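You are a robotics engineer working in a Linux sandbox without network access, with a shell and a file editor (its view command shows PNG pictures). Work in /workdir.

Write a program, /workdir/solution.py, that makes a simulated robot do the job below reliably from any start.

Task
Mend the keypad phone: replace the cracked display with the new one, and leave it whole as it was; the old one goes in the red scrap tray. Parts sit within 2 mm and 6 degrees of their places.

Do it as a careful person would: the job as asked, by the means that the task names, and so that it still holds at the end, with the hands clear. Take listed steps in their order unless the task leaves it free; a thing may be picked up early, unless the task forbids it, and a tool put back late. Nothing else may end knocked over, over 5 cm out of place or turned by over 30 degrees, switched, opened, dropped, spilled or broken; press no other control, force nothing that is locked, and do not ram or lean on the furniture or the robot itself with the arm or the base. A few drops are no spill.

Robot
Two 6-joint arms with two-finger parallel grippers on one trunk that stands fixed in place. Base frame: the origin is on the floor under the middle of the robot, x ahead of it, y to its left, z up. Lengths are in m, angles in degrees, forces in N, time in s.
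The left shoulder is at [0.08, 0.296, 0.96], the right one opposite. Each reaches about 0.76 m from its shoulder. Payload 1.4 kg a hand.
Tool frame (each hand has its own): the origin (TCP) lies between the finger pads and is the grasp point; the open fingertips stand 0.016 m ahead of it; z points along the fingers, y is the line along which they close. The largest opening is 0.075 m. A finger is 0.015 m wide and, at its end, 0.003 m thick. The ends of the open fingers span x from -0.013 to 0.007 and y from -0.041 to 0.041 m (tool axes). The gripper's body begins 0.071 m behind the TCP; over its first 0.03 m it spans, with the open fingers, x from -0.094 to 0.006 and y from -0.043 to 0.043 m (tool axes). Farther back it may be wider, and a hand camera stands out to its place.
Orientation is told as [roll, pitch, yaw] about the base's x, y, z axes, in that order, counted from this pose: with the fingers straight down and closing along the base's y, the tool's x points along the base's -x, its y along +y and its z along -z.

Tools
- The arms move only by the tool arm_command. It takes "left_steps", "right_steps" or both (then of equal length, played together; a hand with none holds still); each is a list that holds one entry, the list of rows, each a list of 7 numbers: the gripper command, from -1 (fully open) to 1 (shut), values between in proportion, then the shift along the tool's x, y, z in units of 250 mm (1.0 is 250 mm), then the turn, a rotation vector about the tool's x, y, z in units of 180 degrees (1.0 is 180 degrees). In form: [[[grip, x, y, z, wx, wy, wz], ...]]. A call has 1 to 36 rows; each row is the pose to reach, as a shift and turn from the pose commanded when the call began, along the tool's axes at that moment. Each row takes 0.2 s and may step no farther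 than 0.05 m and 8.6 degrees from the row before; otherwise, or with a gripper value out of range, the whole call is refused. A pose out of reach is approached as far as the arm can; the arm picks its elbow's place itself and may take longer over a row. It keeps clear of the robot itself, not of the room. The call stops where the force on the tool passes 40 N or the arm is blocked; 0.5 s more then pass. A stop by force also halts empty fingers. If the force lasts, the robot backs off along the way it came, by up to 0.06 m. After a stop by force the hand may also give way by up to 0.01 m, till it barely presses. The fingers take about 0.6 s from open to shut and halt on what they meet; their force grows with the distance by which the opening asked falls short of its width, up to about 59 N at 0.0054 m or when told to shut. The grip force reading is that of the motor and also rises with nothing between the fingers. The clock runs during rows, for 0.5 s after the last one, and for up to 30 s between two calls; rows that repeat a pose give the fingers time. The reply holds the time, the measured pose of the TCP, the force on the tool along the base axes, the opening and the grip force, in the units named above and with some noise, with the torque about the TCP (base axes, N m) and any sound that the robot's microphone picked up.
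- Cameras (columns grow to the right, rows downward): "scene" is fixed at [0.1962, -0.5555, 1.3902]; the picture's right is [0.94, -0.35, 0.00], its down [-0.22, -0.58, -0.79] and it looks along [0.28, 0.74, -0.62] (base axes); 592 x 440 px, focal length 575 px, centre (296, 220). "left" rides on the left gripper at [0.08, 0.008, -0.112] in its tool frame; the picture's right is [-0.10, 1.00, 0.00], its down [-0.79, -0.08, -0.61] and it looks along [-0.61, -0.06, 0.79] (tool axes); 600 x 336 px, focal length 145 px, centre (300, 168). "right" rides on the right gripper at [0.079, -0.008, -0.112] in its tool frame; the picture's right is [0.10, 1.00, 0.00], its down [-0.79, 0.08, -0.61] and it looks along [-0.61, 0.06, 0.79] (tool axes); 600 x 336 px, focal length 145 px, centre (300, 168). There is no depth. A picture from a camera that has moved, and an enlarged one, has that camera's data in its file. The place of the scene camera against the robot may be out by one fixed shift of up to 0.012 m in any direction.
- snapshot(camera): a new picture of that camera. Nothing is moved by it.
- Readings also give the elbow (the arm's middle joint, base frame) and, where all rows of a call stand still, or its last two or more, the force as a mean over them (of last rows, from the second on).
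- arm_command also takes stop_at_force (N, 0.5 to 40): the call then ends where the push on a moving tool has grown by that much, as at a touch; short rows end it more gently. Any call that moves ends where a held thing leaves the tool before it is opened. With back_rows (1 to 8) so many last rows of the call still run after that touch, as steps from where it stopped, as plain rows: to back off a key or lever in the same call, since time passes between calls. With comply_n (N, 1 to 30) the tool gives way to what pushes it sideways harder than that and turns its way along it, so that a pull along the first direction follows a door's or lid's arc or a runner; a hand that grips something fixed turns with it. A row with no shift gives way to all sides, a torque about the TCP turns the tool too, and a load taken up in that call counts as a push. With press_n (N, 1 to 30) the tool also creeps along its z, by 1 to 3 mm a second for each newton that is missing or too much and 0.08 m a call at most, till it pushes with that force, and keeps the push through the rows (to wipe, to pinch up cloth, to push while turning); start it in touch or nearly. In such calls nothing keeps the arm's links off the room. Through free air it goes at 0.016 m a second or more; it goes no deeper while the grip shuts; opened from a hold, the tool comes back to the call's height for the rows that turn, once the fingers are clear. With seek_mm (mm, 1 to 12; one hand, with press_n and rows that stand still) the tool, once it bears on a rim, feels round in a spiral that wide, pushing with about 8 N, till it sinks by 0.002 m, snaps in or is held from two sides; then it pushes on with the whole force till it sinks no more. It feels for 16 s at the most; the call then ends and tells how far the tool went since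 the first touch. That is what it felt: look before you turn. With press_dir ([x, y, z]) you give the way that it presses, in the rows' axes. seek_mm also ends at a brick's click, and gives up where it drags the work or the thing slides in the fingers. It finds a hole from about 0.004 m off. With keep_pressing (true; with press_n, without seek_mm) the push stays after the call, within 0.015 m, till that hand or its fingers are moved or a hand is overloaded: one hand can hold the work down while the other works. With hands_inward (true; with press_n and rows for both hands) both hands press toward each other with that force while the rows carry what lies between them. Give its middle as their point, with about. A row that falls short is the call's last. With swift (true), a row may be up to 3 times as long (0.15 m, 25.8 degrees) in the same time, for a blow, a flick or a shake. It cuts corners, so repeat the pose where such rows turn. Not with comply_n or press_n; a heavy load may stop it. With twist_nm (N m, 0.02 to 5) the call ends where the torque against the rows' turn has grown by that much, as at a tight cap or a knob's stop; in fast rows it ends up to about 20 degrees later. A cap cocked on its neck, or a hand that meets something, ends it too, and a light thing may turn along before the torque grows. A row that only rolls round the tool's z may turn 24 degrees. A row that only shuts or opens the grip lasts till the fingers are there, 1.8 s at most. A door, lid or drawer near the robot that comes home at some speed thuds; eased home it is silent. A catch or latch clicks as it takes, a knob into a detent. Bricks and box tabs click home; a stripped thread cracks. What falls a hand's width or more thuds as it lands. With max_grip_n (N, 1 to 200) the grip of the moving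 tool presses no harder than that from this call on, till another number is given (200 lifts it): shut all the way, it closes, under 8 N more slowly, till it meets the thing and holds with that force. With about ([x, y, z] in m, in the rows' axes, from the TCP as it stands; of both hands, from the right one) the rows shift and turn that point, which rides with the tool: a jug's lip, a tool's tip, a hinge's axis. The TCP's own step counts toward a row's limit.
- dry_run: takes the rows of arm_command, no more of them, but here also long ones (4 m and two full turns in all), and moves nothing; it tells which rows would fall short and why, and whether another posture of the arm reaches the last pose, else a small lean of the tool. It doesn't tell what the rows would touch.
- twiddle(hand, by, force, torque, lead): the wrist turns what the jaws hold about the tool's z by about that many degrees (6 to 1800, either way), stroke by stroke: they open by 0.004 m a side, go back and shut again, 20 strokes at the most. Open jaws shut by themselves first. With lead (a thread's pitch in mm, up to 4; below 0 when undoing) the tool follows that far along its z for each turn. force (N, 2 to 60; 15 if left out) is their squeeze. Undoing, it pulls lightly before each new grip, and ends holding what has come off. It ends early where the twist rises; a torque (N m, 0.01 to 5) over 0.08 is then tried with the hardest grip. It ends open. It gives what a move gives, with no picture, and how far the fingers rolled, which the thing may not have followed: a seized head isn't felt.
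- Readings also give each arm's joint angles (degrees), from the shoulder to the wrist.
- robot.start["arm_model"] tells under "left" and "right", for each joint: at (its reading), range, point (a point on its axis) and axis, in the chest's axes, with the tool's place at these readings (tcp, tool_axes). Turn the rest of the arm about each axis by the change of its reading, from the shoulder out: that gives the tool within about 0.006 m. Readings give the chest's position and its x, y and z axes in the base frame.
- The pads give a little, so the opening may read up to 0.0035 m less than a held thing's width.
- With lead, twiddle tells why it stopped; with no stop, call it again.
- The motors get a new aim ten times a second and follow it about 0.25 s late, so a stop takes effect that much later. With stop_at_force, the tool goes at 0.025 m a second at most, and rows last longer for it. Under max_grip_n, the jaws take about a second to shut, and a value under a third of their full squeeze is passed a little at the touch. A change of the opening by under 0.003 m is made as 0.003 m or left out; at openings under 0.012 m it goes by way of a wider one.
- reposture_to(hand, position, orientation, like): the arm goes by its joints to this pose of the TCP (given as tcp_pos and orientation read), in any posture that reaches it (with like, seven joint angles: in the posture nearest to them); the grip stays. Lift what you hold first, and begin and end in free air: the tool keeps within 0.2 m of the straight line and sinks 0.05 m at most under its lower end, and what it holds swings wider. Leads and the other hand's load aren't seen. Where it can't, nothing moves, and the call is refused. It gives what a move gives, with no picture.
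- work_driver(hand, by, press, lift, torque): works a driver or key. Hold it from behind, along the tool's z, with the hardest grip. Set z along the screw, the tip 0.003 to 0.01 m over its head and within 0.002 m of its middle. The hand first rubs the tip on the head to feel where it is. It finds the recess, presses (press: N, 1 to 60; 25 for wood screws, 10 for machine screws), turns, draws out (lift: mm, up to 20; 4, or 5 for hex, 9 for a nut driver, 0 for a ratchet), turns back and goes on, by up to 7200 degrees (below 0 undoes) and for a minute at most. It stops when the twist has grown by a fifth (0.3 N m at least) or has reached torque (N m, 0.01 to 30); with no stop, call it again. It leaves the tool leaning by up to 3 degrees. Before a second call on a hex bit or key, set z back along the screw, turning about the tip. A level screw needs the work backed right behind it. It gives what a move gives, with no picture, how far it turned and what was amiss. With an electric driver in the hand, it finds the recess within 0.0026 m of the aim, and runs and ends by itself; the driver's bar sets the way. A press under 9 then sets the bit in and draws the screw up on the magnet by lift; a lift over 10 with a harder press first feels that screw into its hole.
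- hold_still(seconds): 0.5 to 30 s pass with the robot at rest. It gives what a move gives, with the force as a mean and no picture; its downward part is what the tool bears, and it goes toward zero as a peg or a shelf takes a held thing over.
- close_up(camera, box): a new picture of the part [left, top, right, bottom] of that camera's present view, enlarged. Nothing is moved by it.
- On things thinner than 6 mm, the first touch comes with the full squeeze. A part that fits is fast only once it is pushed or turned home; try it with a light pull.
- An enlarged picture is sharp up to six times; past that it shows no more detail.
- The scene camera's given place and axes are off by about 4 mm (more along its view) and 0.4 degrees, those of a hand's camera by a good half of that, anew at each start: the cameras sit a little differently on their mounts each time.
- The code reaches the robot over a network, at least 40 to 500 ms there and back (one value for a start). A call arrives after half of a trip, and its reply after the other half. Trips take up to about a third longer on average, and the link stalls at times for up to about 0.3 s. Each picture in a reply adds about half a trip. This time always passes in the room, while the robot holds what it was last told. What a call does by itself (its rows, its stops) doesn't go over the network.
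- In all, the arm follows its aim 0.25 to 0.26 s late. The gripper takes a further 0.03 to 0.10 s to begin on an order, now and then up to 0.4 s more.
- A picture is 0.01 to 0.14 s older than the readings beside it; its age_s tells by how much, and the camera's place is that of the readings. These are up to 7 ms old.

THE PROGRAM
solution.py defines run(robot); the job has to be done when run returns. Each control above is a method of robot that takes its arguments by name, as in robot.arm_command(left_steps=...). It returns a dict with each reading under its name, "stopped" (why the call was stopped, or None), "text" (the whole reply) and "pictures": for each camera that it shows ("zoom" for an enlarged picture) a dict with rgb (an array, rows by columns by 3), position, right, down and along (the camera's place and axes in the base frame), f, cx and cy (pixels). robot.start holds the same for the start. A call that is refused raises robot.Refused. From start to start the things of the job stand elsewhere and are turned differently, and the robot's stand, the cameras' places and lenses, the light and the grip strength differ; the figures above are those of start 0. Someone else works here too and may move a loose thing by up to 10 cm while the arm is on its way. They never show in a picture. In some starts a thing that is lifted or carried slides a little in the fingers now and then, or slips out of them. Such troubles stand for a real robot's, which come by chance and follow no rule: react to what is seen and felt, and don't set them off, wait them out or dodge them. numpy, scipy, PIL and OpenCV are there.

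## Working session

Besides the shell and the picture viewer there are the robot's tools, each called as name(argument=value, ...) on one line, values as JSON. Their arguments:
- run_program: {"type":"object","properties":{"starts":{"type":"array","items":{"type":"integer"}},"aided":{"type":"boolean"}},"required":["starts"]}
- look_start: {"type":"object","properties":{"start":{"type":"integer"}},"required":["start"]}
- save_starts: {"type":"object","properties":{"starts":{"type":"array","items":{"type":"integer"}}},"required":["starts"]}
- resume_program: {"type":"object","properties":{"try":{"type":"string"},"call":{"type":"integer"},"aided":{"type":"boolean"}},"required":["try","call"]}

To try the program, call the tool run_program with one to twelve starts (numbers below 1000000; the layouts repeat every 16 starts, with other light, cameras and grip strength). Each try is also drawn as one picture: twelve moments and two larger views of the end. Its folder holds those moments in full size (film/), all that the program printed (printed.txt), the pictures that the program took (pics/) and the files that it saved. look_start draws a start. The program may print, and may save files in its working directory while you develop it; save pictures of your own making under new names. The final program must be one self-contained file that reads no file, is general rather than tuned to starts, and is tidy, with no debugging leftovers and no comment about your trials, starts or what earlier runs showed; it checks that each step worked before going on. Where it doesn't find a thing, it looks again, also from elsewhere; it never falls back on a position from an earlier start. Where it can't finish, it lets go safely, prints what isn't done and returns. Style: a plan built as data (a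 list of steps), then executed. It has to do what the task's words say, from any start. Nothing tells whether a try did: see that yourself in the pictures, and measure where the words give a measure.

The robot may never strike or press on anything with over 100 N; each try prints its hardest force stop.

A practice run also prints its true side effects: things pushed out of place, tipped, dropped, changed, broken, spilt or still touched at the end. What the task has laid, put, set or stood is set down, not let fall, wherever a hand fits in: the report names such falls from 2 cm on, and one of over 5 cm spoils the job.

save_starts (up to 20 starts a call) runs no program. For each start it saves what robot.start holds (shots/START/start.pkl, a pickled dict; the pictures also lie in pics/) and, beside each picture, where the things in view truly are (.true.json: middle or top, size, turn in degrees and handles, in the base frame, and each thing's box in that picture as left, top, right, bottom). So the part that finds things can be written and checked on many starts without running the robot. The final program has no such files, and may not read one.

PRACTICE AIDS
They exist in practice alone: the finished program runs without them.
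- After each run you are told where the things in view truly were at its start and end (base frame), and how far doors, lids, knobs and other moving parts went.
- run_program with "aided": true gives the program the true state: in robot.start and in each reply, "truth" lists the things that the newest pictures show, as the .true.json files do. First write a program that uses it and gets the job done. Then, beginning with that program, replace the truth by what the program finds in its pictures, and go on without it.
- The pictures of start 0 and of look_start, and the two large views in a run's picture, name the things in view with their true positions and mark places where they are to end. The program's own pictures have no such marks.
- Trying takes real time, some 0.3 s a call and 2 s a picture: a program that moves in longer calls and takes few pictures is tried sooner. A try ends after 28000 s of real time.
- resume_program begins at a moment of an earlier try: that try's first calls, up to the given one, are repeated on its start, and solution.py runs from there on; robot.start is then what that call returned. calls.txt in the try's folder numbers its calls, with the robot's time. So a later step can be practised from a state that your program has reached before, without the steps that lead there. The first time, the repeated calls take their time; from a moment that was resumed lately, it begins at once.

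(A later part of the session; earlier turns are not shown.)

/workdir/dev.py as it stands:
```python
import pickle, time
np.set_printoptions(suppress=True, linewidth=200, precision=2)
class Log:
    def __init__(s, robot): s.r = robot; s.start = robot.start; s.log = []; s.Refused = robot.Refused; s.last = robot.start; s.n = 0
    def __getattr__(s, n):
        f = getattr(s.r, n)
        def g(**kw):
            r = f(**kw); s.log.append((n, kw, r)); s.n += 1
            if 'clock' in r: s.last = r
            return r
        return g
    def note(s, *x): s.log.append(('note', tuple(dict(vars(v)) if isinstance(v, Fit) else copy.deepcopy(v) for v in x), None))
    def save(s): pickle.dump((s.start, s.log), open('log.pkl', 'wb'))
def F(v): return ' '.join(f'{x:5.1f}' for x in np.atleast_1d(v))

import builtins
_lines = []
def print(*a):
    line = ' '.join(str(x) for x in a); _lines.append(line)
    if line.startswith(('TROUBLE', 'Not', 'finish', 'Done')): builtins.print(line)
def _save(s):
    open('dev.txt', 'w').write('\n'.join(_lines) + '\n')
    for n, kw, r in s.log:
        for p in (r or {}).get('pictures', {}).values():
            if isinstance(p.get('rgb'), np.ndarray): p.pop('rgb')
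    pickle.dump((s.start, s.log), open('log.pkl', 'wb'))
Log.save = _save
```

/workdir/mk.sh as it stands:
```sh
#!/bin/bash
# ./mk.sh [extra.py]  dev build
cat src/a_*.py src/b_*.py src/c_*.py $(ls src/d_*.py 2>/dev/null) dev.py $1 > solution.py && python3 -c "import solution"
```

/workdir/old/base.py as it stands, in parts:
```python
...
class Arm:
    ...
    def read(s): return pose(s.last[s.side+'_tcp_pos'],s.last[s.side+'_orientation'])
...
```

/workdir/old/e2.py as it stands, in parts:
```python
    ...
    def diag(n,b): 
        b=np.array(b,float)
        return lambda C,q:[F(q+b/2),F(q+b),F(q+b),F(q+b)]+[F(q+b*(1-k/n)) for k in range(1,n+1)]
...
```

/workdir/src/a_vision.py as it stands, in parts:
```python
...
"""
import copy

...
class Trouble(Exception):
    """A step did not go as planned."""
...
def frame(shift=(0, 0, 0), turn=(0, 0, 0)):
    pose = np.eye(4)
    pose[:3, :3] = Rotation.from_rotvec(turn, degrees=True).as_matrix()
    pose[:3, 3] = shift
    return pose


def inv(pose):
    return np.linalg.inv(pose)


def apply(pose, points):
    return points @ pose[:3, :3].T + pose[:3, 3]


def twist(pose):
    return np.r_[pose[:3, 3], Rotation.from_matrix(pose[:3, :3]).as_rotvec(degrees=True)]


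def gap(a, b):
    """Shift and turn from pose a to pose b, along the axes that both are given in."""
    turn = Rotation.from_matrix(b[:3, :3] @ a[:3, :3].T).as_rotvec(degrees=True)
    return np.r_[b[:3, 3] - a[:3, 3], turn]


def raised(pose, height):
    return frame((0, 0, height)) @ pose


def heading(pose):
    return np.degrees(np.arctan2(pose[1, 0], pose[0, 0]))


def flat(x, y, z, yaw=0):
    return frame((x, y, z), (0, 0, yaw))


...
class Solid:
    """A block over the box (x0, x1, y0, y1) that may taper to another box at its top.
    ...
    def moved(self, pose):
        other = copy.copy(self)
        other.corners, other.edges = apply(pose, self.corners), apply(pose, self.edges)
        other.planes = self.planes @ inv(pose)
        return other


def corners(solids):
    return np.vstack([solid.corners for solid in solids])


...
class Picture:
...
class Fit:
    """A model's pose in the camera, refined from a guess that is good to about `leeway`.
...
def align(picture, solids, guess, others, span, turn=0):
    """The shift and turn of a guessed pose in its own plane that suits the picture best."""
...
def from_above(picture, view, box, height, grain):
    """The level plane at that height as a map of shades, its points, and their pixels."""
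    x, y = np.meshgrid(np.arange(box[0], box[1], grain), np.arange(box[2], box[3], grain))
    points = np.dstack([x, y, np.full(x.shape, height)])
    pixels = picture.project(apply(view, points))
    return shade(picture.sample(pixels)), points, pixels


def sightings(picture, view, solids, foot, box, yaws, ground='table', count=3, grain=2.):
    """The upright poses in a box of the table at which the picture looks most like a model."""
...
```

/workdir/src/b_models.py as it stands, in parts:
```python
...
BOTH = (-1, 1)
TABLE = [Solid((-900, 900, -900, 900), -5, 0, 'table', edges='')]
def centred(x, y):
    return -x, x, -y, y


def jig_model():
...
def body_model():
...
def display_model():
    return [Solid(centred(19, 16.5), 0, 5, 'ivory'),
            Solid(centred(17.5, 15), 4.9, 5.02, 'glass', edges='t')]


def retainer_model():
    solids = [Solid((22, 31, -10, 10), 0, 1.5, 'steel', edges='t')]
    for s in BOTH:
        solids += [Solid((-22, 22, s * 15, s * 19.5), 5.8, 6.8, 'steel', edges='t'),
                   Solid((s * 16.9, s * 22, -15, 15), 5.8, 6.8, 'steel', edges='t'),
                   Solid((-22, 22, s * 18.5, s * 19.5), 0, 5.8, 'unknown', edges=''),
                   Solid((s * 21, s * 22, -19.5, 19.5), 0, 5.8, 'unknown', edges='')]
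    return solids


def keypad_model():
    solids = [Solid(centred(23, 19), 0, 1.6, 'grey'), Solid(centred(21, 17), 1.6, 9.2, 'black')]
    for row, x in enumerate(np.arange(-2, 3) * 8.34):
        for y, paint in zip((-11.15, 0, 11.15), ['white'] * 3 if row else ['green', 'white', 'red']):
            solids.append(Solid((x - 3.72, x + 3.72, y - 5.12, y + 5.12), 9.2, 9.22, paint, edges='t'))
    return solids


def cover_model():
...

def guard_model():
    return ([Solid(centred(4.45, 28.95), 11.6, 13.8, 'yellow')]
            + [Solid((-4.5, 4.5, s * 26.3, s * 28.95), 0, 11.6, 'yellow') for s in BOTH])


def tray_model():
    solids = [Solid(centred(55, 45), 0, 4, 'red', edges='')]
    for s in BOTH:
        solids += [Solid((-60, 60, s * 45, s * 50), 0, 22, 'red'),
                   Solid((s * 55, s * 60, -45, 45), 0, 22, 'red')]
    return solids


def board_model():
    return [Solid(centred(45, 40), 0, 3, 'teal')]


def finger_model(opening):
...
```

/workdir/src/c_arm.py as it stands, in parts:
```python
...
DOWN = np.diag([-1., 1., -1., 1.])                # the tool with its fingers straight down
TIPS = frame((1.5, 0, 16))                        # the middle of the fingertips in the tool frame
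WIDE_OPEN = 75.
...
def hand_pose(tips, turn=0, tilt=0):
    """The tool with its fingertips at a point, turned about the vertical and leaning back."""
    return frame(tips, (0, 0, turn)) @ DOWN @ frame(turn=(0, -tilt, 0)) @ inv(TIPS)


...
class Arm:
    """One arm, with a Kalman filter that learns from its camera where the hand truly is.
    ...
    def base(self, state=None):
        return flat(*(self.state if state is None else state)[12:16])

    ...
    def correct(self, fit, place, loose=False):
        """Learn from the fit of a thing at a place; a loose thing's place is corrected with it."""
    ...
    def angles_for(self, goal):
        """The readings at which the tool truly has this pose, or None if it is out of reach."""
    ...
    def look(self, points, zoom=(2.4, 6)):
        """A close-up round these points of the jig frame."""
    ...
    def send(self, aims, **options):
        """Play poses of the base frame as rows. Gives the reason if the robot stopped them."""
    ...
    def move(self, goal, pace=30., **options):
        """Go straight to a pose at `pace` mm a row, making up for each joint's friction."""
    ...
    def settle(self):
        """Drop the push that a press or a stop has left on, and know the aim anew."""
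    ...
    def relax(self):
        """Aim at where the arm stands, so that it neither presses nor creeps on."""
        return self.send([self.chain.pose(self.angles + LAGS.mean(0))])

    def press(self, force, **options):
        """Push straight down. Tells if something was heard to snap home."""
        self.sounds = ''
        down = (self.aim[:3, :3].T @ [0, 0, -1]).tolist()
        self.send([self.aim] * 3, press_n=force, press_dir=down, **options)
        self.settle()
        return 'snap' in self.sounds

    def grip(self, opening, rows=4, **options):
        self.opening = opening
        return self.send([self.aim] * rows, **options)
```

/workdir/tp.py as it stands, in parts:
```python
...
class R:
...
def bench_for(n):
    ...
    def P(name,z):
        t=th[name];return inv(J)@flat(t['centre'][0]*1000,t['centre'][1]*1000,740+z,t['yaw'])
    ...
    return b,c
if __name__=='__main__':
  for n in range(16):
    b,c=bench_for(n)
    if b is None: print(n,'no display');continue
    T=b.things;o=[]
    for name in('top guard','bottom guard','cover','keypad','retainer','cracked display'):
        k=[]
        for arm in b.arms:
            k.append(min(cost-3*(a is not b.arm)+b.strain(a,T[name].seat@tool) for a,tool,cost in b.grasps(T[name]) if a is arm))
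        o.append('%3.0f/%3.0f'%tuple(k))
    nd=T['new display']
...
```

```bash
cd /workdir; cp -r src old/src_ctx4; python3 - <<'E'
import re
p='src/b_models.py';s=open(p).read()
a=s.index('def retainer_model');b=s.index('def keypad_model')
s=s[:a]+'''def retainer_model():
    solids = [Solid((22.2, 31.3, -10, 10), 0, 1.6, 'steel', edges='t')]
    for s in BOTH:
        solids += [Solid((-22.2, 22.2, s * 15.15, s * 19.7), 6, 7, 'steel', edges='t'),
                   Solid((s * 17.1, s * 22.2, -15.15, 15.15), 6, 7, 'steel', edges='t'),
                   Solid((-22.2, 22.2, s * 18.7, s * 19.7), 0, 6, 'unknown', edges=''),
                   Solid((s * 21.2, s * 22.2, -19.7, 19.7), 0, 6, 'unknown', edges='')]
    return solids


'''+s[b:]
a=s.index('def guard_model');b=s.index('def tray_model')
s=s[:a]+'''def guard_model():
    return ([Solid(centred(4.5, 29.1), 11.6, 13.3, 'yellow'),
             Solid(centred(4.5, 29.1), 13.3, 13.6, 'yellow', top=centred(4.2, 28.8))]
            + [Solid((-4.5, 4.5, s * 26.3, s * 29.1), 0, 11.6, 'yellow') for s in BOTH])


'''+s[b:]
a=s.index('def tray_model');b=s.index('def board_model')
s=s[:a]+'''def tray_model():
    solids = [Solid(centred(55, 45), 0, 4, 'red', edges='')]
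    for s in BOTH:
        solids += [Solid((-54, 54, s * 45, s * 50), 0, 22, 'red', edges='tb'),
                   Solid((s * 55, s * 60, -44, 44), 0, 22, 'red', edges='tb')]
        solids += [Solid((s * 54, s * 60, t * 44, t * 50), 0, 22, 'unknown', edges='') for t in BOTH]
    return solids


'''+s[b:]
open(p,'w').write(s)
p='src/c_arm.py';s=open(p).read()
a=s.index('    def press(');b=s.index('    def grip(')
s=s[:a]+'''    def press(self, force, rows, **options):
        """Push straight down; the force builds up while the rows last."""
        down = (self.aim[:3, :3].T @ [0, 0, -1]).tolist()
        self.send([self.aim] * rows, press_n=force, press_dir=down, **options)
        print('    press', force, rows, F(self.force), self.sounds)  #dev
        self.settle()

'''+s[b:]
open(p,'w').write(s)
E
cat > src/d_job.py <<'E'
# ---------------------------------------------------------------- the workbench

TABLE_HEIGHTS = (740, 700, 780)     # where the table top is looked for, in the base frame
CLEAR = 49                          # above this height nothing on the bench is in the way
DETOUR = 20                         # the strain that is worth putting a part down on its way


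class Thing:
    """A thing on the bench. Its origin is in the middle of its underside.

    seat: its place in the phone; hold: how far above its underside the fingertips take it;
    rim: how far above the seat it meets the phone; snaps: whether it is a push fit;
    give: its width in the fingers as a share of its own; rests: the heights at which it may lie;
    twofold: whether it looks the same turned round.
    """

    def __init__(self, name, solids, seat=None, width=0, hold=0, rim=0, squeeze=30,
                 snaps=False, give=1, rests=(0,), twofold=False):
        self.name, self.solids, self.corners = name, solids, corners(solids)
        self.seat = self.pose = None if seat is None else frame(seat)
        self.width, self.hold, self.rim, self.squeeze = width, hold, rim, squeeze
        self.snaps, self.rests, self.twofold = snaps, rests, twofold
        self.squeezed = [solid.moved(np.diag([1, give, 1, 1])) for solid in solids]
        self.opening = min(WIDE_OPEN, width + 18)
        self.height = self.corners[:, 2].max()

    @property
    def seated(self):
        return self.seat is not None and self.pose is self.seat

    def footprint(self, pose):
        """The box of the table that it and the fingers round it take up."""
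        x, y = np.abs(self.corners[:, :2]).max(0)
        if self.width:
            x, y = max(x, 20), self.opening / 2 + 6
        points = apply(pose, np.array([[s * x, t * y, 0] for s in BOTH for t in BOTH]))
        return np.array([points[:, 0].min(), points[:, 0].max(), points[:, 1].min(), points[:, 1].max()])


def make_things():
    guard = dict(width=58, hold=4, rim=11.5, snaps=True, twofold=True)
    display = dict(seat=(-24, 0, 29), width=33, rim=2, squeeze=20, twofold=True)
    things = [
        Thing('jig', jig_model(), (0, 0, 0)),
        Thing('body', body_model(), (0, 0, 20.6)),
        Thing('cracked display', display_model(), hold=3.6, **display),
        Thing('new display', display_model(), hold=2.8, rests=(13, 0, 3), **display),
        Thing('retainer', retainer_model(), (-24, 0, 29), width=39, hold=2.8, rim=5, snaps=True),
        Thing('keypad', keypad_model(), (25, 0, 30.6), width=34, hold=4, rim=2, squeeze=10, give=.98),
        Thing('cover', cover_model(), (0, 0, 29), width=52, hold=3.2, rim=4, snaps=True),
        Thing('top guard', guard_model(), (-53, 0, 26.6), **guard),
        Thing('bottom guard', guard_model(), (53, 0, 26.6), **guard),
        Thing('tray', tray_model(), twofold=True),
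        Thing('board', board_model(), twofold=True)]
    things = {thing.name: thing for thing in things}
    things['new display'].pose = None
    return things


def overlap(a, b, margin):
    return a[0] < b[1] + margin and b[0] < a[1] + margin and a[2] < b[3] + margin and b[2] < a[3] + margin


class Bench:
    """What is known of the things on the table, and the skills that change it."""

    def __init__(self, robot):
        self.robot = robot
        self.arms = [Arm(robot, 'left'), Arm(robot, 'right')]
        self.arm = self.arms[0]
        self.things = make_things()
        self.held = None            # the thing in the working hand
        self.grasp = None           # its pose in the tool frame
        self.lost = None            # a thing that is not where it was thought to be
        self.blocked = None         # the points round the jig that are not bare table
        self.spots = {}             # the place kept on the table for each part

    # ---- looking

    def scene(self, *without):
        """Everything else that the working camera may see."""
        arm, view = self.arm, self.arm.view()
        scene = [(TABLE, view), (finger_model(arm.width), inv(arm.eye))]
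        for thing in self.things.values():
            if thing.pose is not None and thing not in without:
                pose = inv(arm.eye) @ self.grasp if thing is self.held else view @ thing.pose
                scene.append((thing.solids, pose))
        return scene

    def seated(self):
        return [thing for thing in self.things.values() if thing.seated and thing is not self.held]

    def assembly(self, *things):
        return [solid.moved(thing.seat) for thing in things for solid in thing.solids]

    def calibrate(self):
        """Find the camera's place on the hand from the open fingers."""
        arm = self.arm
        picture = arm.look(apply(arm.tool(), np.array([[7, -45, 18], [7, 45, 18], [0, 0, -15]])), (5, 5))
        backdrop = [([Solid(centred(5000, 5000), 1000, 1001, 'backdrop', edges='')], np.eye(4))]
        fingers, ahead = finger_model(arm.width), frame((0, 0, 150))
        facing = inv(ahead) @ inv(arm.eye)
        guess = align(picture, [solid.moved(facing) for solid in fingers], ahead, backdrop, 6) @ facing
        fit = Fit(picture, fingers, guess, backdrop, (3, 3, 3, .1, .1, .1), (12, 12, 8, 5, 3, 2))
        self.robot.note('fit', 'fingers', fit, inv(arm.eye))  #dev
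        print('  eye', F(twist(inv(fit.pose))), round(fit.quality, 2))  #dev
        if fit.quality > .6:
            arm.eye = inv(fit.pose)
        return fit.quality > .6

    def see_jig(self, picture, span=0, least=.6):
        """Correct the working arm by the jig and the parts seated in it. Tells if they were seen."""
        things = self.seated()
        solids, others, guess = self.assembly(*things), self.scene(*things), self.arm.view()
        if span:
            guess = align(picture, solids, guess, others, span, 6)
            fit = Fit(picture, solids, guess, others, (20, 20, 20, 5, 5, 5), (12, 12, 8, 8, 5, 3, 2, 2))
        else:
            fit = Fit(picture, solids, guess, others, (3, 3, 3, 1.5, 1.5, 1.5))
        self.robot.note('fit', 'jig', fit, self.arm.view(), self.state())  #dev
        self.quality = fit.quality  #dev
        seen = fit.quality > least and fit.count > 60
        if seen:
            self.arm.correct(fit, np.eye(4))
        return seen or (not span and self.see_jig(picture, 15))

    def state(self):  #dev
        return dict(poses={n: t.pose for n, t in self.things.items()}, seated=[n for n, t in self.things.items() if t.seated], held=self.held and self.held.name, grasp=self.grasp, eye=self.arm.eye, width=self.arm.width, view=self.arm.view(), side=self.arm.side)  #dev

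    def see_loose(self, thing, guess, span, turn):
        """Look for a thing near a guessed pose. If it is there, note where."""
        arm = self.arm
        margin = np.array([[s * span, t * span, 0] for s in BOTH for t in BOTH])
        picture = arm.look(apply(guess, (thing.corners + margin[:, None]).reshape(-1, 3)), (1.8, 6))
        others = self.scene(thing)
        fits = []
        for yaw in np.arange(min(0, 15 - turn), max(1, turn), 30):
            pose = align(picture, thing.solids, arm.view() @ guess @ flat(0, 0, 0, yaw), others,
                         span, min(turn, 15))
            fits.append(Fit(picture, thing.solids, pose, others, (5, 5, 3, 1.5, 1.5, 5), (12, 8, 5, 3, 2, 2)))
        fit = max(fits, key=lambda fit: fit.quality * fit.count)
        self.robot.note('fit', 'loose ' + thing.name, fit, arm.view() @ guess, self.state())  #dev
        found = inv(arm.view()) @ fit.pose
        self.quality = fit.quality  #dev
        if fit.quality < .58 or fit.count < 40 or found[2, 2] < .99 or abs(gap(guess, found)[2]) > 8:
            print('    not seen', thing.name, round(fit.quality, 2), fit.count, F(gap(guess, found)))  #dev
            return False
        thing.pose = arm.correct(fit, flat(*found[:2, 3], guess[2, 3], heading(found)), loose=True)
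        return True

    def see_held(self, picture):
        """Follow the held thing in the fingers, where it may slide and rock."""
        arm, thing = self.arm, self.held
        others, leeway = self.scene(thing), (1.5, .4, 1.5, .4, 2, .4)
        fit = Fit(picture, thing.squeezed, inv(arm.eye) @ self.grasp, others, leeway)
        if fit.quality < .72:
            print('    held wide', round(fit.quality, 2))  #dev
            for x, z, pitch in itertools.product((-5, 0, 5), (0, 3), (-12, 0, 12)):
                guess = inv(arm.eye) @ frame((x, 0, z)) @ self.grasp @ frame(turn=(0, pitch, 0))
                other = Fit(picture, thing.squeezed, guess, others, (3, .4, 3, .4, 6, .4), (12, 8, 5, 3, 2, 2))
                if other.quality > fit.quality + .05 and other.count > .8 * fit.count:
                    fit = other
        self.robot.note('fit', 'held ' + thing.name, fit, inv(arm.eye) @ self.grasp, self.state())  #dev
        self.hquality = fit.quality  #dev
        if fit.quality > .45:
            self.grasp = arm.eye @ fit.pose
        thing.pose = arm.tool() @ self.grasp
        return fit.quality > .45

    def inspect_held(self):
        """A close look at the held thing alone."""
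        before = self.grasp  #dev
        picture = self.arm.look(apply(self.arm.tool() @ self.grasp, 1.2 * self.held.corners), (3, 6))
        seen = self.see_held(picture)
        print('   held', F(twist(inv(before) @ self.grasp)), round(self.hquality, 2))  #dev
        return seen

    def watch_seat(self, thing):
        """One look at a part's seat, for the arm's true place and for what it holds."""
        picture = self.arm.look(apply(thing.seat, thing.corners), (2.6, 3.2))
        if not self.see_jig(picture):
            print('    jig not seen', round(self.quality, 2))  #dev
        if self.held and not self.see_held(picture):
            print('    held not seen', round(self.hquality, 2))  #dev
        return picture

    def see_on_phone(self, thing):
        """Measure how a part lies on the phone."""
        arm, guess, thing.pose = self.arm, thing.pose, thing.pose.copy()
        picture, others = self.watch_seat(thing), self.scene(thing)
        guess = arm.view() @ guess
        fit = Fit(picture, thing.solids, guess, others, (2, 2, 2, 2, 2, 2))
        if fit.quality < .7:
            guess = align(picture, thing.solids, guess, others, 12, 15)
            other = Fit(picture, thing.solids, guess, others, (4, 4, 4, 8, 8, 8), (12, 12, 8, 5, 3, 2, 2))
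            fit = max(fit, other, key=lambda fit: fit.quality)
        self.robot.note('fit', 'on phone ' + thing.name, fit, guess, self.state())  #dev
        print('   on phone', F(gap(thing.seat, inv(arm.view()) @ fit.pose)), round(fit.quality, 2))  #dev
        if fit.quality > .6:
            thing.pose = inv(arm.view()) @ fit.pose
        return fit.quality > .6

    def locate(self, thing):
        """Check that a thing is still where it was last seen."""
        if thing.seated:
            self.watch_seat(thing)
        elif not (self.see_on_phone(thing) if thing.pose[2, 3] > 20 else
                  self.see_loose(thing, thing.pose, 8, 5) or self.see_loose(thing, thing.pose, 25, 15)):
            self.lost = thing
            raise Trouble('the %s was not where it had been' % thing.name)

    def gaze_at(self, point, distance, aside=0):
        """Bring the camera to look at a point from the arm's side of it."""
        arm = self.arm
        out = point[:2] - apply(arm.base(), arm.chain.points[0])[:2]
        turn = np.degrees(np.arctan2(out[1], out[0])) + aside
        for tilt in range(0, 50, 5):
            pose = hand_pose((0, 0, 0), turn, tilt)
            ray = (frame(turn=(0, 0, turn)) @ frame(turn=(0, -15 - tilt, 0)))[:3, 2]
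            pose[:3, 3] += point + distance * ray - (pose @ arm.eye)[:3, 3]
            angles = arm.angles_for(pose)
            if angles is not None and angles[2] > 50:
                self.travel(pose, None if self.held else WIDE_OPEN)
                return True
        return False

    def snapshot(self):
        return Picture(self.robot.snapshot(camera=self.arm.side)['pictures'][self.arm.side])

    def take_bearings(self):
        """Calibrate the working arm's camera and place by a look at the jig."""
        arm = self.arm
        for aside in (0, 30, -30):
            if self.gaze_at(np.array([0, -40 * (aside != 0), 30]), 230, aside):
                arm.calibrated = arm.calibrated or self.calibrate()
                picture = arm.look(1.2 * self.things['jig'].corners)
                if self.see_jig(picture, 30) and self.see_jig(picture) and arm.calibrated:
                    return
        raise Trouble('the hand camera could not make out the jig')

    def search(self, thing, around, radius):
        """Look for a loose thing round a point, from several sides if need be."""
        before, thing.pose = thing.pose, None
        ahead = 0 if before is None else heading(before)
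        box = np.repeat(around[:2], 2) + radius * np.array([-1, 1, -1, 1])
        twins = [other.pose for other in self.things.values()
                 if other.pose is not None and other.width == thing.width > 0]
        for aside, distance in ((0, 300), (40, 260), (-40, 260), (0, 380)):
            if not self.gaze_at(np.r_[around[:2], 0], distance, aside):
                continue
            self.see_jig(self.arm.look(self.things['jig'].corners))
            picture = self.arm.look(np.array([[x, y, 0] for x in box[:2] for y in box[2:]]), (1, 3))
            turn = 90 if thing.twofold else 180
            for rest in thing.rests:
                for pose in sightings(picture, self.arm.view(), thing.solids, rest, box,
                                      range(-turn, turn, 10), 'teal' if rest else 'table'):
                    if all(np.linalg.norm(gap(pose, twin)[:2]) > 12 for twin in twins):
                        if self.see_loose(thing, flat(*pose[:3, 3], ahead), 12, turn):
                            print('  found', thing.name, F(twist(thing.pose)), round(self.quality, 2))  #dev
                            return
        thing.pose = before
        raise Trouble('the %s was not found' % thing.name)

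    def map_table(self):
        """Note which of the table round the jig is bare."""
        bare = False
        for x in (170, 0, -170):
            self.gaze_at(np.array([x, -70, 0]), 320)
            self.see_jig(self.arm.look(self.things['jig'].corners))
            picture = self.snapshot()
            image, points, pixels = from_above(picture, self.arm.view(), (-350, 350, -240, 60), 0, 3)
            near = picture.holds(pixels) & (np.abs(points[..., :2] - [x, -70]).max(2) < 200)
            off = np.abs(image - np.median(image[near], axis=0))
            rough = cv2.morphologyEx(image, cv2.MORPH_GRADIENT, np.ones((3, 3)))
            plain = (near & (off[..., 0] < .7) & (np.hypot(off[..., 1], off[..., 2]) < .14)
                     & (rough < [.2, .1, .1]).all(2))
            _, labels, sizes, _ = cv2.connectedComponentsWithStats(plain.astype(np.uint8), connectivity=4)
            bare = bare | (plain & (sizes[labels, cv2.CC_STAT_AREA] > 800))
            self.robot.note('map', plain, bare, self.arm.view())  #dev
        self.blocked = points[~bare][:, :2]

    # ---- planning

    def grasps(self, thing):
        """The ways to hold a part: (arm, tool pose in the part's frame, cost)."""
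        for tilt in sorted(range(-15, 36, 5), key=abs):
            lean, depth = np.radians(tilt), thing.height - thing.hold
            tips = np.array([np.tan(lean) * depth / 2, 0, thing.hold + 5.5 * abs(np.sin(lean))])
            for arm in self.arms:
                for turn in (0, 180):
                    cost = abs(tilt) * (.5 if depth > 8 else 1) + 3 * (arm is not self.arm)
                    yield arm, flat(0, 0, 0, turn) @ hand_pose(tips, 0, tilt), cost

    def strain(self, arm, tool):
        """How ill an arm takes a pose and the way up from it; infinite if it cannot."""
        postures = [arm.angles_for(raised(tool, height)) for height in (-8, 60)]
        if any(angles is None or abs(angles[5]) > 110 or angles[2] < 42 for angles in postures):
            return np.inf
        return .4 * max(0, 62 - min(angles[2] for angles in postures))

    def best_grasp(self, thing, *poses):
        """The easiest way to hold a part at all of these poses: (cost, arm, tool pose)."""
        best = (np.inf, None, None)
        for arm, tool, cost in self.grasps(thing):
            for pose in poses:
                if cost < best[0]:
                    cost += self.strain(arm, pose @ tool)
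            if cost < best[0]:
                best = (cost, arm, tool)
        return best

    def direct(self, thing, start, goal):
        """Whether a part had best go from one pose to another without being put down between."""
        ends = max(self.best_grasp(thing, pose)[0] for pose in (start, goal))
        return self.best_grasp(thing, start, goal)[0] < ends + DETOUR

    def is_free(self, thing, spot):
        """Whether there is room at a spot of the table for a part and the fingers."""
        taken = [other.footprint(other.pose) for other in self.things.values()
                 if other is not thing and other.pose is not None]
        taken += [self.things[name].footprint(kept) for name, kept in self.spots.items()
                  if name != thing.name]
        box = thing.footprint(spot)
        if any(overlap(box, other, 5) for other in taken):
            return False
        return ((self.blocked > box[::2]) & (self.blocked < box[1::2])).all(1).sum() < 12

    def keep_spot(self, thing, start, goal=None):
        """Choose a spot for a part, easy to reach from its start and, if given, from its goal."""
        def easiest(pose):
            if thing is self.held and pose is start:
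                return self.arm, inv(self.grasp)
            return self.best_grasp(thing, pose)[1:]

        ends = [start] if goal is None else [start, goal]
        holds = [easiest(pose) for pose in ends]
        if any(arm is None for arm, _ in holds):
            raise Trouble('the %s is out of reach' % thing.name)
        near = np.mean([pose[:2, 3] for pose in ends], axis=0)
        points = [(x, y) for x in range(-290, 291, 10) for y in range(-160, 1, 10)]
        best = (np.inf, None)
        for point in sorted(points, key=lambda point: np.linalg.norm(point - near)):
            spot, cost = flat(*point, 0), np.linalg.norm(point - near) / 25
            if cost < best[0] and self.is_free(thing, spot):
                cost += sum(self.strain(arm, spot @ tool) for arm, tool in holds)
                if cost < best[0]:
                    best = (cost, spot)
        if best[1] is None:
            raise Trouble('there is no room to put the %s down' % thing.name)
        self.spots[thing.name] = best[1]
        print('  spot', thing.name, holds[0][0].side, F(best[1][:2, 3]), F(best[0]))  #dev
        return best[1]

    def spot_for(self, thing, goal=None):
        """The spot kept for a part, or a new one if that has been taken."""
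        spot = self.spots.get(thing.name)
        if spot is not None and self.is_free(thing, spot):
            if (self.strain(self.arm, spot @ inv(self.grasp)) if thing is self.held
                    else self.best_grasp(thing, thing.pose, spot)[0]) < np.inf:
                return spot
        return self.keep_spot(thing, thing.pose, goal)

    # ---- moving

    def travel(self, goal, opening=None):
        """Go to a pose, clear of everything on the bench."""
        arm = self.arm
        points = np.array([TIPS[:3, 3]]) if self.held is None else apply(self.grasp, self.held.corners)

        def cleared(pose):
            return raised(pose, max(0, CLEAR - apply(pose, points)[:, 2].min()))

        here = arm.tool()
        way = [cleared(here), cleared(goal), goal]
        for pose, last, pace in zip(way, [here] + way, (15, 30, 15)):
            if np.abs(gap(last, pose)).max() > 3:
                self.checked(arm.move(pose, pace))
            if opening is not None:
                arm.opening = opening

    def checked(self, stopped):
        thing = self.held
        if thing is not None and self.arm.width < thing.width - 4.5:
            thing.pose, self.held, self.lost = self.arm.tool() @ self.grasp, None, thing
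            raise Trouble('the %s slipped out of the fingers' % thing.name)
        if stopped:
            raise Trouble('the arm was stopped')

    def come_down(self, goal, look, limits):
        """Lower the hand to a pose, again and again, till its fingertips are seen to be there."""
        arm, trim = self.arm, np.zeros(3)
        for attempt in range(7):
            if attempt:
                self.checked(arm.move(raised(frame(trim) @ goal(), 8), 6))
            aim = goal()
            self.checked(arm.move(frame(trim) @ aim, 3))
            arm.relax()
            miss = gap(aim @ TIPS, arm.tool() @ TIPS)
            print('     try', F(miss))  #dev
            trim = np.clip(trim - .5 * miss[:3], -2, 2)
            if (np.abs(miss) < 1.5 * np.array(limits)).all():
                look()
                miss = gap(goal() @ TIPS, arm.tool() @ TIPS)
                print('     at ', F(miss), round(self.quality, 2))  #dev
                if (np.abs(miss) < limits).all():
                    return
        if np.abs(miss[:3]).max() > 4:
            raise Trouble('the hand could not get there')

    def rest(self, arm):
        """Take an arm out of the way, to its own side."""
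        if (arm.tool() @ TIPS)[2, 3] < CLEAR + 20:
            arm.move(raised(arm.tool(), 40))
        shoulder = arm.chain.points[0]
        arm.move(arm.base() @ hand_pose((270, shoulder[1] * 1.2, 930)))

    def use(self, arm):
        if arm is not self.arm:
            self.rest(self.arm)
            if not arm.calibrated:
                arm.state[12:16] = self.arm.state[12:16]
            self.arm = arm
            self.take_bearings()

    def pick(self, thing, tool):
        """Grip a part and lift it."""
        arm, depth = self.arm, thing.height - thing.hold
        self.travel(raised(thing.pose @ tool, 45), thing.opening)
        self.locate(thing)
        self.checked(arm.move(raised(thing.pose @ tool, 14), 10))
        self.locate(thing)
        self.come_down(lambda: thing.pose @ tool, lambda: self.locate(thing),
                       (2, 2, np.clip(.35 * depth, .5, 1.2), 2, 2, 2))
        arm.sounds = ''
        arm.grip(0, rows=7, max_grip_n=thing.squeeze)
        miss = gap(thing.pose @ tool @ TIPS, arm.tool() @ TIPS)
        print('   grip', F(arm.width), F(miss))  #dev
        if not -3.5 < arm.width - thing.width < 1.2 or miss[2] > .7 * depth:
            if arm.width > thing.width + 1.2 and miss[2] > -.5:
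                thing.hold += .4
            arm.grip(thing.opening)
            raise Trouble('the fingers missed the %s' % thing.name)
        self.held, self.grasp = thing, inv(tool) @ frame(-(inv(thing.pose)[:3, :3] @ miss[:3]) * [1, 0, 1])
        seated, aim, height = thing.seated, arm.aim, arm.tool()[2, 3]
        forces = []  #dev
        for lift in range(6, 85, 5):
            self.checked(arm.send([raised(aim, lift)] * 2))
            forces.append(arm.force[2])  #dev
            if arm.tool()[2, 3] > height + 4:
                break
        print('   pull', F(min(forces)), lift, arm.sounds)  #dev
        self.travel(raised(thing.pose @ tool, CLEAR - thing.pose[2, 3]))
        self.inspect_held()
        if seated:
            self.watch_seat(self.things['body'])
            if self.quality < .7: print('   BODY?', round(self.quality, 2))  #dev

    def let_go(self):
        arm, thing = self.arm, self.held
        arm.relax()
        thing.pose, self.held = arm.tool() @ self.grasp, None
        arm.grip(thing.opening)
        self.checked(arm.move(raised(arm.tool(), 25), 6))

    def set_down(self, place):
        """Lower the held thing till it bears on what is under it, and let it go."""
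        arm, thing = self.arm, self.held
        self.travel(raised(place @ inv(self.grasp), CLEAR - place[2, 3]))
        self.inspect_held()
        goal = place @ inv(self.grasp)
        self.checked(arm.move(raised(goal, 12), 10))
        self.checked(arm.move(raised(goal, -2), 3))
        for _ in range(6):
            height = arm.tool()[2, 3]
            self.checked(arm.send([raised(arm.aim, -2), raised(arm.aim, -4)]))
            if height - arm.tool()[2, 3] < 1:
                break
        print('   down', _, F(gap(goal, arm.tool())), F(arm.force))  #dev
        self.let_go()
        thing.pose = flat(*thing.pose[:2, 3], place[2, 3], heading(thing.pose))
        self.locate(thing)

    def offer(self, feel):
        """Lower the held part lightly onto its seat. Tells if it has dropped in."""
        arm, thing = self.arm, self.held
        self.checked(arm.move(raised(thing.seat @ inv(self.grasp), thing.rim + 10), 6))
        self.watch_seat(thing)
        self.come_down(lambda: raised(thing.seat @ inv(self.grasp), thing.rim + 2.5),
                       lambda: self.watch_seat(thing), (.9, .9, 2, 1, 1, 1))
        if feel:
            arm.press(8, 3, seek_mm=2)
        else:
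            arm.press(20 if thing.snaps else 6, 3 + int(thing.rim / 6))
        self.checked(None)
        self.watch_seat(thing)
        miss = gap(thing.seat, thing.pose)
        print('   offered', F(miss), round(self.quality, 2), round(self.hquality, 2))  #dev
        return np.abs(miss[:2]).max() < 1.3 and miss[2] < (2.6 if thing.snaps else 1.4)

    def insert(self):
        """Put the held part into its seat."""
        arm, thing = self.arm, self.held
        self.travel(raised(thing.seat @ inv(self.grasp), CLEAR - thing.seat[2, 3] + 3))
        self.watch_seat(thing)
        arm.sounds, force = '', 22
        for attempt in range(8):
            if self.offer(feel=attempt == 5) and 'snap' not in arm.sounds:
                if not thing.snaps:
                    break
                before = self.grasp  #dev
                arm.press(force, 22)
                self.checked(None)
                self.watch_seat(thing)
                print('   pressed', F(gap(thing.seat, thing.pose)), 'slip', F(twist(inv(before) @ self.grasp)))  #dev
                force = 30
            if 'snap' in arm.sounds:
                break
        else:
            raise Trouble('the %s would not go into its seat' % thing.name)
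        self.let_go()
        if thing.snaps:
            thing.pose = thing.seat
        if not self.see_on_phone(thing):
            self.lost = thing
        miss = np.abs(gap(thing.seat, thing.pose))
        if self.lost or miss[:3].max() > 1.2 or miss[3:].max() > 3:
            raise Trouble('the %s did not go home' % thing.name)
        thing.pose = thing.seat

    def bring(self, thing, goal, detour=True):
        """Get a part into a hand that can take it to a pose, by way of the table if need be."""
        if self.held is thing:
            if self.strain(self.arm, goal @ inv(self.grasp)) < np.inf:
                return
            self.set_down(self.spot_for(thing, goal))
        if detour and not self.direct(thing, thing.pose, goal):
            spot = self.spot_for(thing, goal)
            self.bring(thing, spot, detour=False)
            self.set_down(spot)
        cost, arm, tool = self.best_grasp(thing, thing.pose, goal)
        if arm is None:
            raise Trouble('the %s is out of reach' % thing.name)
        print('  carry', thing.name, arm.side, F(twist(tool @ DOWN)[3:]), F(cost))  #dev
        self.use(arm)
        self.pick(thing, tool)

    def recover(self):
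        """Get the hand up and away from whatever went wrong, and find what has gone astray."""
        arm = self.arm
        arm.settle()
        if self.held is None and arm.opening == 0:
            arm.grip(min(WIDE_OPEN, arm.width + 15))
        self.travel(raised(arm.tool(), 15))
        if self.lost is not None:
            self.search(self.lost, self.lost.pose[:3, 3], 130)
            self.lost = None

    # ---- the steps of the plan

    def find_phone(self):
        """Search the table for the phone, and move the arm's frame to its jig."""
        arm, phone = self.arm, self.assembly(*self.seated())
        self.rest(self.arms[1])
        for x, y in ((430, 100), (480, -80), (480, 280), (330, 100)):
            if not self.gaze_at(np.array([x, y, TABLE_HEIGHTS[0]]), 340):
                continue
            picture, start = self.snapshot(), copy.deepcopy((arm.state, arm.doubt))
            for height in TABLE_HEIGHTS:
                for pose in sightings(picture, arm.view(), phone, height, (200, 700, y - 300, y + 300),
                                      range(0, 360, 15), count=3, grain=3):
                    arm.state[12:16] = np.r_[inv(pose)[:3, 3], heading(inv(pose))]
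                    arm.doubt[12:16, 12:16] = np.diag([100, 100, 10, 10]) ** 2
                    if self.see_jig(arm.look(1.2 * corners(phone)), 20, least=.7):
                        return
                    arm.state, arm.doubt = copy.deepcopy(start)
        raise Trouble('the phone was not found')

    def find(self, name, *beside):
        """Find a thing near another one, or in a direction from it."""
        anchor, *shift = beside
        self.search(self.things[name], self.things[anchor].pose[:2, 3] + shift, 150)

    def make_room(self):
        """Keep a spot on the table for every part that will have to be put down."""
        self.map_table()
        self.arms[1].state[12:16] = self.arm.state[12:16]
        old, new, tray = (self.things[name] for name in ('cracked display', 'new display', 'tray'))
        for thing, goal in ((old, raised(tray.pose, 4)), (new, new.seat)):
            if not self.direct(thing, thing.pose, goal):
                self.keep_spot(thing, thing.pose, goal)
        for name in ('cover', 'bottom guard', 'keypad', 'top guard', 'retainer'):
            self.keep_spot(self.things[name], self.things[name].seat)

    def take_off(self, name):
        thing = self.things[name]
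        if thing is self.held or thing.pose[2, 3] > 0:
            spot = self.spot_for(thing)
            self.bring(thing, spot, detour=False)
            self.set_down(spot)

    def scrap(self, name):
        thing, tray = self.things[name], self.things['tray']
        if thing is self.held or np.abs(gap(tray.pose, thing.pose)[:2]).max() > 30:
            self.bring(thing, raised(tray.pose, 4))
            self.travel(raised(tray.pose, CLEAR) @ inv(self.grasp))
            self.locate(tray)
            self.set_down(raised(tray.pose, 4))
        self.spots.pop(name, None)

    def put_on(self, name):
        self.bring(self.things[name], self.things[name].seat)
        self.insert()
        self.spots.pop(name, None)

    def finish(self):
        self.rest(self.arm)


PLAN = [
    ('find_phone',),
    ('take_bearings',),
    ('find', 'board', 'jig', -170, -40),
    ('find', 'new display', 'board', 0, 0),
    ('find', 'tray', 'jig', 280, 0),
    ('make_room',),
    ('take_off', 'top guard'),
    ('take_off', 'bottom guard'),
    ('take_off', 'cover'),
    ('take_off', 'keypad'),
    ('take_off', 'retainer'),
    ('scrap', 'cracked display'),
    ('put_on', 'new display'),
    ('put_on', 'retainer'),
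    ('put_on', 'keypad'),
    ('put_on', 'cover'),
    ('put_on', 'top guard'),
    ('put_on', 'bottom guard'),
    ('finish',),
]


def run(robot):
    robot = Log(robot)  #dev
    bench = Bench(robot)
    try:
        for action, *names in PLAN:
            for attempt in range(5):
                print(action, *names, robot.n, robot.last['clock'], round(time.process_time()))  #dev
                try:
                    if attempt:
                        bench.recover()
                    getattr(bench, action)(*names)
                    break
                except (Trouble, robot.Refused) as trouble:
                    print('TROUBLE', robot.n, trouble)
            else:
                return
    finally:
        robot.save()  #dev
E
sed -i 's/^import copy$/import copy\nimport itertools/' src/a_vision.py; ./mk.sh
python3 - <<'E'
s=open('tp.py').read()
a=s.index("if __name__")
s=s[:a]+'''if __name__=='__main__':
  import time
  for n in range(16):
    b,c=bench_for(n);solution._lines.clear();t0=time.time()
    x,y=np.meshgrid(np.arange(-350,350,3),np.arange(-240,60,3));P=np.c_[x.ravel(),y.ravel()];b.blocked=P[(P[:,1]<-204)|(P[:,1]>52)]
    b.map_table=lambda:None
    try: b.make_room()
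    except Trouble as e: print('FAIL',e)
    print(n,c[:2],round(time.time()-t0),' | '.join(' '.join(l.split()[1:]).replace('.0 ',' ').replace(' display','').replace(' guard','').replace('left','L').replace('right','R') for l in solution._lines))
'''
open('tp.py','w').write(s)
E
python3 tp.py
```

```text
FAIL there is no room to put the cracked display down
0 [500. 135.] 4 
FAIL there is no room to put the cracked display down
1 [400.  85.] 5 
FAIL there is no room to put the cracked display down
2 [400.  85.] 4 
3 [400.  35.] 0 cover L 0 -90 3.6 | bottom R 120 0 2.7 | keypad L 100 -90 4.7 | top L -120 0 2.7 | retainer L -180 0 6.2
FAIL there is no room to put the cracked display down
4 [500.  35.] 4 
5 [450. -15.] 1 cover R 0 -90 3.6 | bottom R 120 0 2.7 | keypad R 100 -90 4.7 | top L -120 0 2.7 | retainer L -110 -90 5.0
FAIL there is no room to put the cracked display down
6 [500. 135.] 4 
7 [400.  35.] 0 cover L 0 -90 3.6 | bottom R 120 0 2.7 | keypad L 100 -90 4.7 | top L -120 0 2.7 | retainer L -110 -90 5.0
FAIL there is no room to put the cracked display down
8 [450.  85.] 4 
9 [400.  35.] 0 cover L 0 -90 3.6 | bottom R 120 0 2.7 | keypad L 100 -90 4.8 | top L -120 0 2.7 | retainer L -110 -90 5.0
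FAIL there is no room to put the cracked display down
10 [500. 135.] 4 
FAIL there is no room to put the cracked display down
11 [450.  35.] 5 
FAIL there is no room to put the cracked display down
12 [550. 135.] 5 
13 [450. -65.] 1 cover R 0 -90 3.6 | bottom R 120 0 2.7 | keypad R 100 -90 4.7 | top L -90 -100 4.3 | retainer R 180 0 8.2
FAIL there is no room to put the cracked display down
14 [400.  85.] 3 
15 [450. -15.] 1 cover R 10 -90 3.6 | bottom R 120 0 2.7 | keypad R 110 -90 5.0 | top L -120 0 2.7 | retainer L -180 0 6.2
```

```bash
cd /workdir; python3 - <<'E'
p='src/d_job.py';s=open(p).read()
a=s.index('    def best_grasp(');b=s.index('    def direct(')
s=s[:a]+'''    def grasps_at(self, thing, pose):
        """The ways in which a part can be held at a pose, the easiest first: (cost, arm, tool)."""
        ways = [(cost + self.strain(arm, pose @ tool), arm, tool) for arm, tool, cost in self.grasps(thing)]
        return sorted((way for way in ways if way[0] < np.inf), key=lambda way: way[0])

    def easiest(self, ways, pose):
        """The one of these ways that is the easiest if it has to do at another pose as well."""
        best = (np.inf, None, None)
        for cost, arm, tool in ways:
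            if cost < best[0]:
                best = min(best, (cost + self.strain(arm, pose @ tool), arm, tool), key=lambda way: way[0])
        return best

    def ways_to_carry(self, thing):
        if thing is self.held:
            return [(0, self.arm, inv(self.grasp))]
        return self.grasps_at(thing, thing.pose)

'''+s[b:]
a=s.index('    def direct(');b=s.index('    def is_free(')
s=s[:a]+'''    def direct(self, thing, goal):
        """Whether a part had best go to a pose without being put down on the way."""
        ways = self.ways_to_carry(thing)
        ends = max((end[0][0] for end in (ways, self.grasps_at(thing, goal)) if end), default=0)
        return self.easiest(ways, goal)[0] < ends + DETOUR

'''+s[b:]
a=s.index('    def keep_spot(');b=s.index('    # ---- moving')
s=s[:a]+'''    def spot_for(self, thing, goal=None):
        """A spot kept for a part, easy to reach from where it is and, if given, from its goal."""
        legs = [self.ways_to_carry(thing)] + ([] if goal is None else [self.grasps_at(thing, goal)])
        spot = self.spots.get(thing.name)
        if spot is not None and self.is_free(thing, spot) and self.easiest(legs[0], spot)[1]:
            return spot
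        near = (thing.pose if goal is None else (thing.pose + goal) / 2)[:2, 3]
        points = [(x, y) for x in range(-290, 291, 10) for y in range(-160, 1, 10)]
        floor, best = sum(leg[0][0] for leg in legs if leg), (np.inf, None)
        for point in sorted(points, key=lambda point: np.linalg.norm(point - near)):
            spot, cost = flat(*point, 0), np.linalg.norm(point - near) / 25
            if cost + floor < best[0] and self.is_free(thing, spot):
                cost += sum(self.easiest(leg[:12], spot)[0] for leg in legs)
                if cost < best[0]:
                    best = (cost, spot)
        if best[1] is None:
            raise Trouble('there is no room to put the %s down' % thing.name)
        self.spots[thing.name] = best[1]
        print('  spot', thing.name, self.easiest(legs[0], best[1])[1].side, F(best[1][:2, 3]), F(best[0] - floor))  #dev
        return best[1]

'''+s[b:]
s=s.replace('''        if self.held is thing:
            if self.strain(self.arm, goal @ inv(self.grasp)) < np.inf:
                return
            self.set_down(self.spot_for(thing, goal))
        if detour and not self.direct(thing, thing.pose, goal):
            spot = self.spot_for(thing, goal)
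            self.bring(thing, spot, detour=False)
            self.set_down(spot)
        cost, arm, tool = self.best_grasp(thing, thing.pose, goal)
        if arm is None:
            raise Trouble('the %s is out of reach' % thing.name)
        print('  carry', thing.name, arm.side, F(twist(tool @ DOWN)[3:]), F(cost))  #dev
        self.use(arm)
        self.pick(thing, tool)
''','''        if detour and not self.direct(thing, goal):
            spot = self.spot_for(thing, goal)
            self.bring(thing, spot, detour=False)
            self.set_down(spot)
        cost, arm, tool = self.easiest(self.ways_to_carry(thing), goal)
        if arm is None:
            raise Trouble('the %s is out of reach' % thing.name)
        if thing is not self.held:
            print('  carry', thing.name, arm.side, F(twist(tool @ DOWN)[3:]), F(cost))  #dev
            self.use(arm)
            self.pick(thing, tool)
''')
s=s.replace('''            if not self.direct(thing, thing.pose, goal):
                self.keep_spot(thing, thing.pose, goal)''','''            if not self.direct(thing, goal):
                self.spot_for(thing, goal)''')
s=s.replace("self.keep_spot(self.things[name], self.things[name].seat)","self.spot_for(self.things[name])")
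open(p,'w').write(s)
E
./mk.sh; python3 tp.py
```

```text
0 [500. 135.] 25 cracked L 140 -110 9.4 | cover L 0 -90 3.6 | bottom L -90 -120 7.5 | keypad L -140 -110 7.9 | top L 90 -100 7.0 | retainer L -200 -120 8.5
1 [400.  85.] 4 cracked L 120 -50 2.5 | cover L 60 -130 5.7 | bottom L 150 -130 6.5 | keypad L -120 0 5.8 | top L -170 0 4.7 | retainer L -150 -90 6.2
2 [400.  85.] 4 cracked L 120 -50 2.5 | cover L 0 -90 3.6 | bottom L 90 -130 5.4 | keypad L -120 0 5.8 | top L -170 0 4.7 | retainer L -230 0 8.2
3 [400.  35.] 1 cover L 0 -90 3.6 | bottom R 120 0 2.7 | keypad L 100 -90 4.7 | top L -120 0 2.7 | retainer L -180 0 6.2
4 [500.  35.] 12 cracked L 60 -90 7.9 | cover L -30 -90 3.8 | bottom R 120 0 2.7 | keypad L 110 -90 5.0 | top L -120 -100 4.8 | retainer L -180 -90 7.2
5 [450. -15.] 2 cover R 0 -90 3.6 | bottom R 120 0 2.7 | keypad R 100 -90 4.7 | top L -120 0 2.7 | retainer L -110 -90 5.0
6 [500. 135.] 25 cracked L 130 -110 9.4 | cover L -160 0 6.4 | bottom L 10 -100 4.4 | keypad L -200 -80 9.6 | top L 60 -100 6.0 | retainer L -210 -160 9.8
7 [400.  35.] 1 cover L 0 -90 3.6 | bottom R 120 0 2.7 | keypad L 100 -90 4.7 | top L -120 0 2.7 | retainer L -110 -90 5.0
8 [450.  85.] 6 cracked L 100 -80 3.9 | cover L -160 0 6.4 | bottom L 50 -100 4.0 | keypad L 0 -80 3.4 | top L -190 -90 6.6 | retainer L -10 -160 6.4
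9 [400.  35.] 1 cover L 0 -90 3.6 | bottom R 120 0 2.7 | keypad L 100 -90 4.8 | top L -120 0 2.7 | retainer L -110 -90 5.0
10 [500. 135.] 23 cracked L 130 -110 9.4 | cover L -160 0 6.4 | bottom L 10 -100 4.4 | keypad L -200 -80 9.6 | top L -40 -100 4.0 | retainer L 70 -90 6.2
11 [450.  35.] 7 cracked L 50 -80 5.0 | cover L -160 0 6.4 | bottom R 120 0 2.7 | keypad L 0 -80 3.4 | top L -50 -100 4.0 | retainer L 10 -160 6.5
12 [550. 135.] 17 cracked L 10 -120 27.3 | cover L -80 -90 4.8 | bottom L 60 -100 4.3 | keypad L -120 -10 5.8 | top L -170 -110 6.4 | retainer L -230 -100 9.2
13 [450. -65.] 2 cover R 0 -90 3.6 | bottom R 120 0 2.7 | keypad R 100 -90 4.7 | top L -90 -100 4.3 | retainer R 180 0 8.2
14 [400.  85.] 3 cracked L 120 -50 2.5 | cover L 0 -90 3.6 | bottom L 90 -130 5.4 | keypad L -120 0 5.8 | top L -250 0 7.9 | retainer L -180 0 6.2
15 [450. -15.] 2 cover R 10 -90 3.6 | bottom R 120 0 2.7 | keypad R 110 -90 5.0 | top L -120 0 2.7 | retainer L -180 0 6.2
```

```bash
cd /workdir; python3 - <<'E'
p='src/d_job.py';s=open(p).read()
s=s.replace('''    def is_free(self''','''    def place_in_tray(self, thing):
        """The middle of the tray's floor, turned to suit the arms."""
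        def cost(place):
            afresh = [way[0] + 2 * DETOUR for way in self.grasps_at(thing, place)]
            return min([self.easiest(ways, place)[0]] + afresh)

        ways = self.ways_to_carry(thing)
        return min((self.things['tray'].pose @ flat(0, 0, 4, yaw) for yaw in range(0, 180, 30)), key=cost)

    def is_free(self''')
s=s.replace('''        old, new, tray = (self.things[name] for name in ('cracked display', 'new display', 'tray'))
        for thing, goal in ((old, raised(tray.pose, 4)), (new, new.seat)):''','''        old, new = self.things['cracked display'], self.things['new display']
        for thing, goal in ((old, self.place_in_tray(old)), (new, new.seat)):''')
s=s.replace('''            self.bring(thing, raised(tray.pose, 4))
            self.travel(raised(tray.pose, CLEAR) @ inv(self.grasp))
            self.locate(tray)
            self.set_down(raised(tray.pose, 4))''','''            self.bring(thing, self.place_in_tray(thing))
            self.travel(raised(self.place_in_tray(thing), CLEAR - 4) @ inv(self.grasp))
            self.locate(tray)
            self.set_down(self.place_in_tray(thing))''')
open(p,'w').write(s)
E
./mk.sh; python3 tp.py | cut -c1-150
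```

```text
0 [500. 135.] 32 cracked L 140 -110 9.4 | cover L 0 -90 3.6 | bottom L -90 -120 7.5 | keypad L -140 -110 7.9 | top L 90 -100 7.0 | retainer L -200 -12
1 [400.  85.] 7 cracked L 120 -50 2.5 | cover L 60 -130 5.7 | bottom L 150 -130 6.5 | keypad L -120 0 5.8 | top L -170 0 4.7 | retainer L -150 -90 6.2
2 [400.  85.] 6 cracked L 120 -50 2.5 | cover L 0 -90 3.6 | bottom L 90 -130 5.4 | keypad L -120 0 5.8 | top L -170 0 4.7 | retainer L -230 0 8.2
3 [400.  35.] 4 cover L 0 -90 3.6 | bottom R 120 0 2.7 | keypad L 100 -90 4.7 | top L -120 0 2.7 | retainer L -180 0 6.2
4 [500.  35.] 16 cracked L 60 -90 7.9 | cover L -30 -90 3.8 | bottom R 120 0 2.7 | keypad L 110 -90 5.0 | top L -120 -100 4.8 | retainer L -180 -90 7.
5 [450. -15.] 4 cover R 0 -90 3.6 | bottom R 120 0 2.7 | keypad R 100 -90 4.7 | top L -120 0 2.7 | retainer L -110 -90 5.0
6 [500. 135.] 32 cracked L 130 -110 9.4 | cover L -160 0 6.4 | bottom L 10 -100 4.4 | keypad L -200 -80 9.6 | top L 60 -100 6.0 | retainer L -210 -160
7 [400.  35.] 4 cover L 0 -90 3.6 | bottom R 120 0 2.7 | keypad L 100 -90 4.7 | top L -120 0 2.7 | retainer L -110 -90 5.0
8 [450.  85.] 10 cracked L 100 -80 3.9 | cover L -160 0 6.4 | bottom L 50 -100 4.0 | keypad L 0 -80 3.4 | top L -190 -90 6.6 | retainer L -10 -160 6.4
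9 [400.  35.] 4 cover L 0 -90 3.6 | bottom R 120 0 2.7 | keypad L 100 -90 4.8 | top L -120 0 2.7 | retainer L -110 -90 5.0
10 [500. 135.] 29 cracked L 130 -110 9.4 | cover L -160 0 6.4 | bottom L 10 -100 4.4 | keypad L -200 -80 9.6 | top L -40 -100 4.0 | retainer L 70 -90 
11 [450.  35.] 11 cracked L 50 -80 5.0 | cover L -160 0 6.4 | bottom R 120 0 2.7 | keypad L 0 -80 3.4 | top L -50 -100 4.0 | retainer L 10 -160 6.5
12 [550. 135.] 36 cracked L 200 -140 26.8 | cover L 0 -90 3.6 | bottom L -120 -10 6.9 | keypad L -100 -100 6.4 | top L -150 -110 5.9 | retainer L -210
13 [450. -65.] 4 cover R 0 -90 3.6 | bottom R 120 0 2.7 | keypad R 100 -90 4.7 | top L -90 -100 4.3 | retainer R 180 0 8.2
14 [400.  85.] 6 cracked L 120 -50 2.5 | cover L 0 -90 3.6 | bottom L 90 -130 5.4 | keypad L -120 0 5.8 | top L -250 0 7.9 | retainer L -180 0 6.2
15 [450. -15.] 4 cover R 10 -90 3.6 | bottom R 120 0 2.7 | keypad R 110 -90 5.0 | top L -120 0 2.7 | retainer L -180 0 6.2
```

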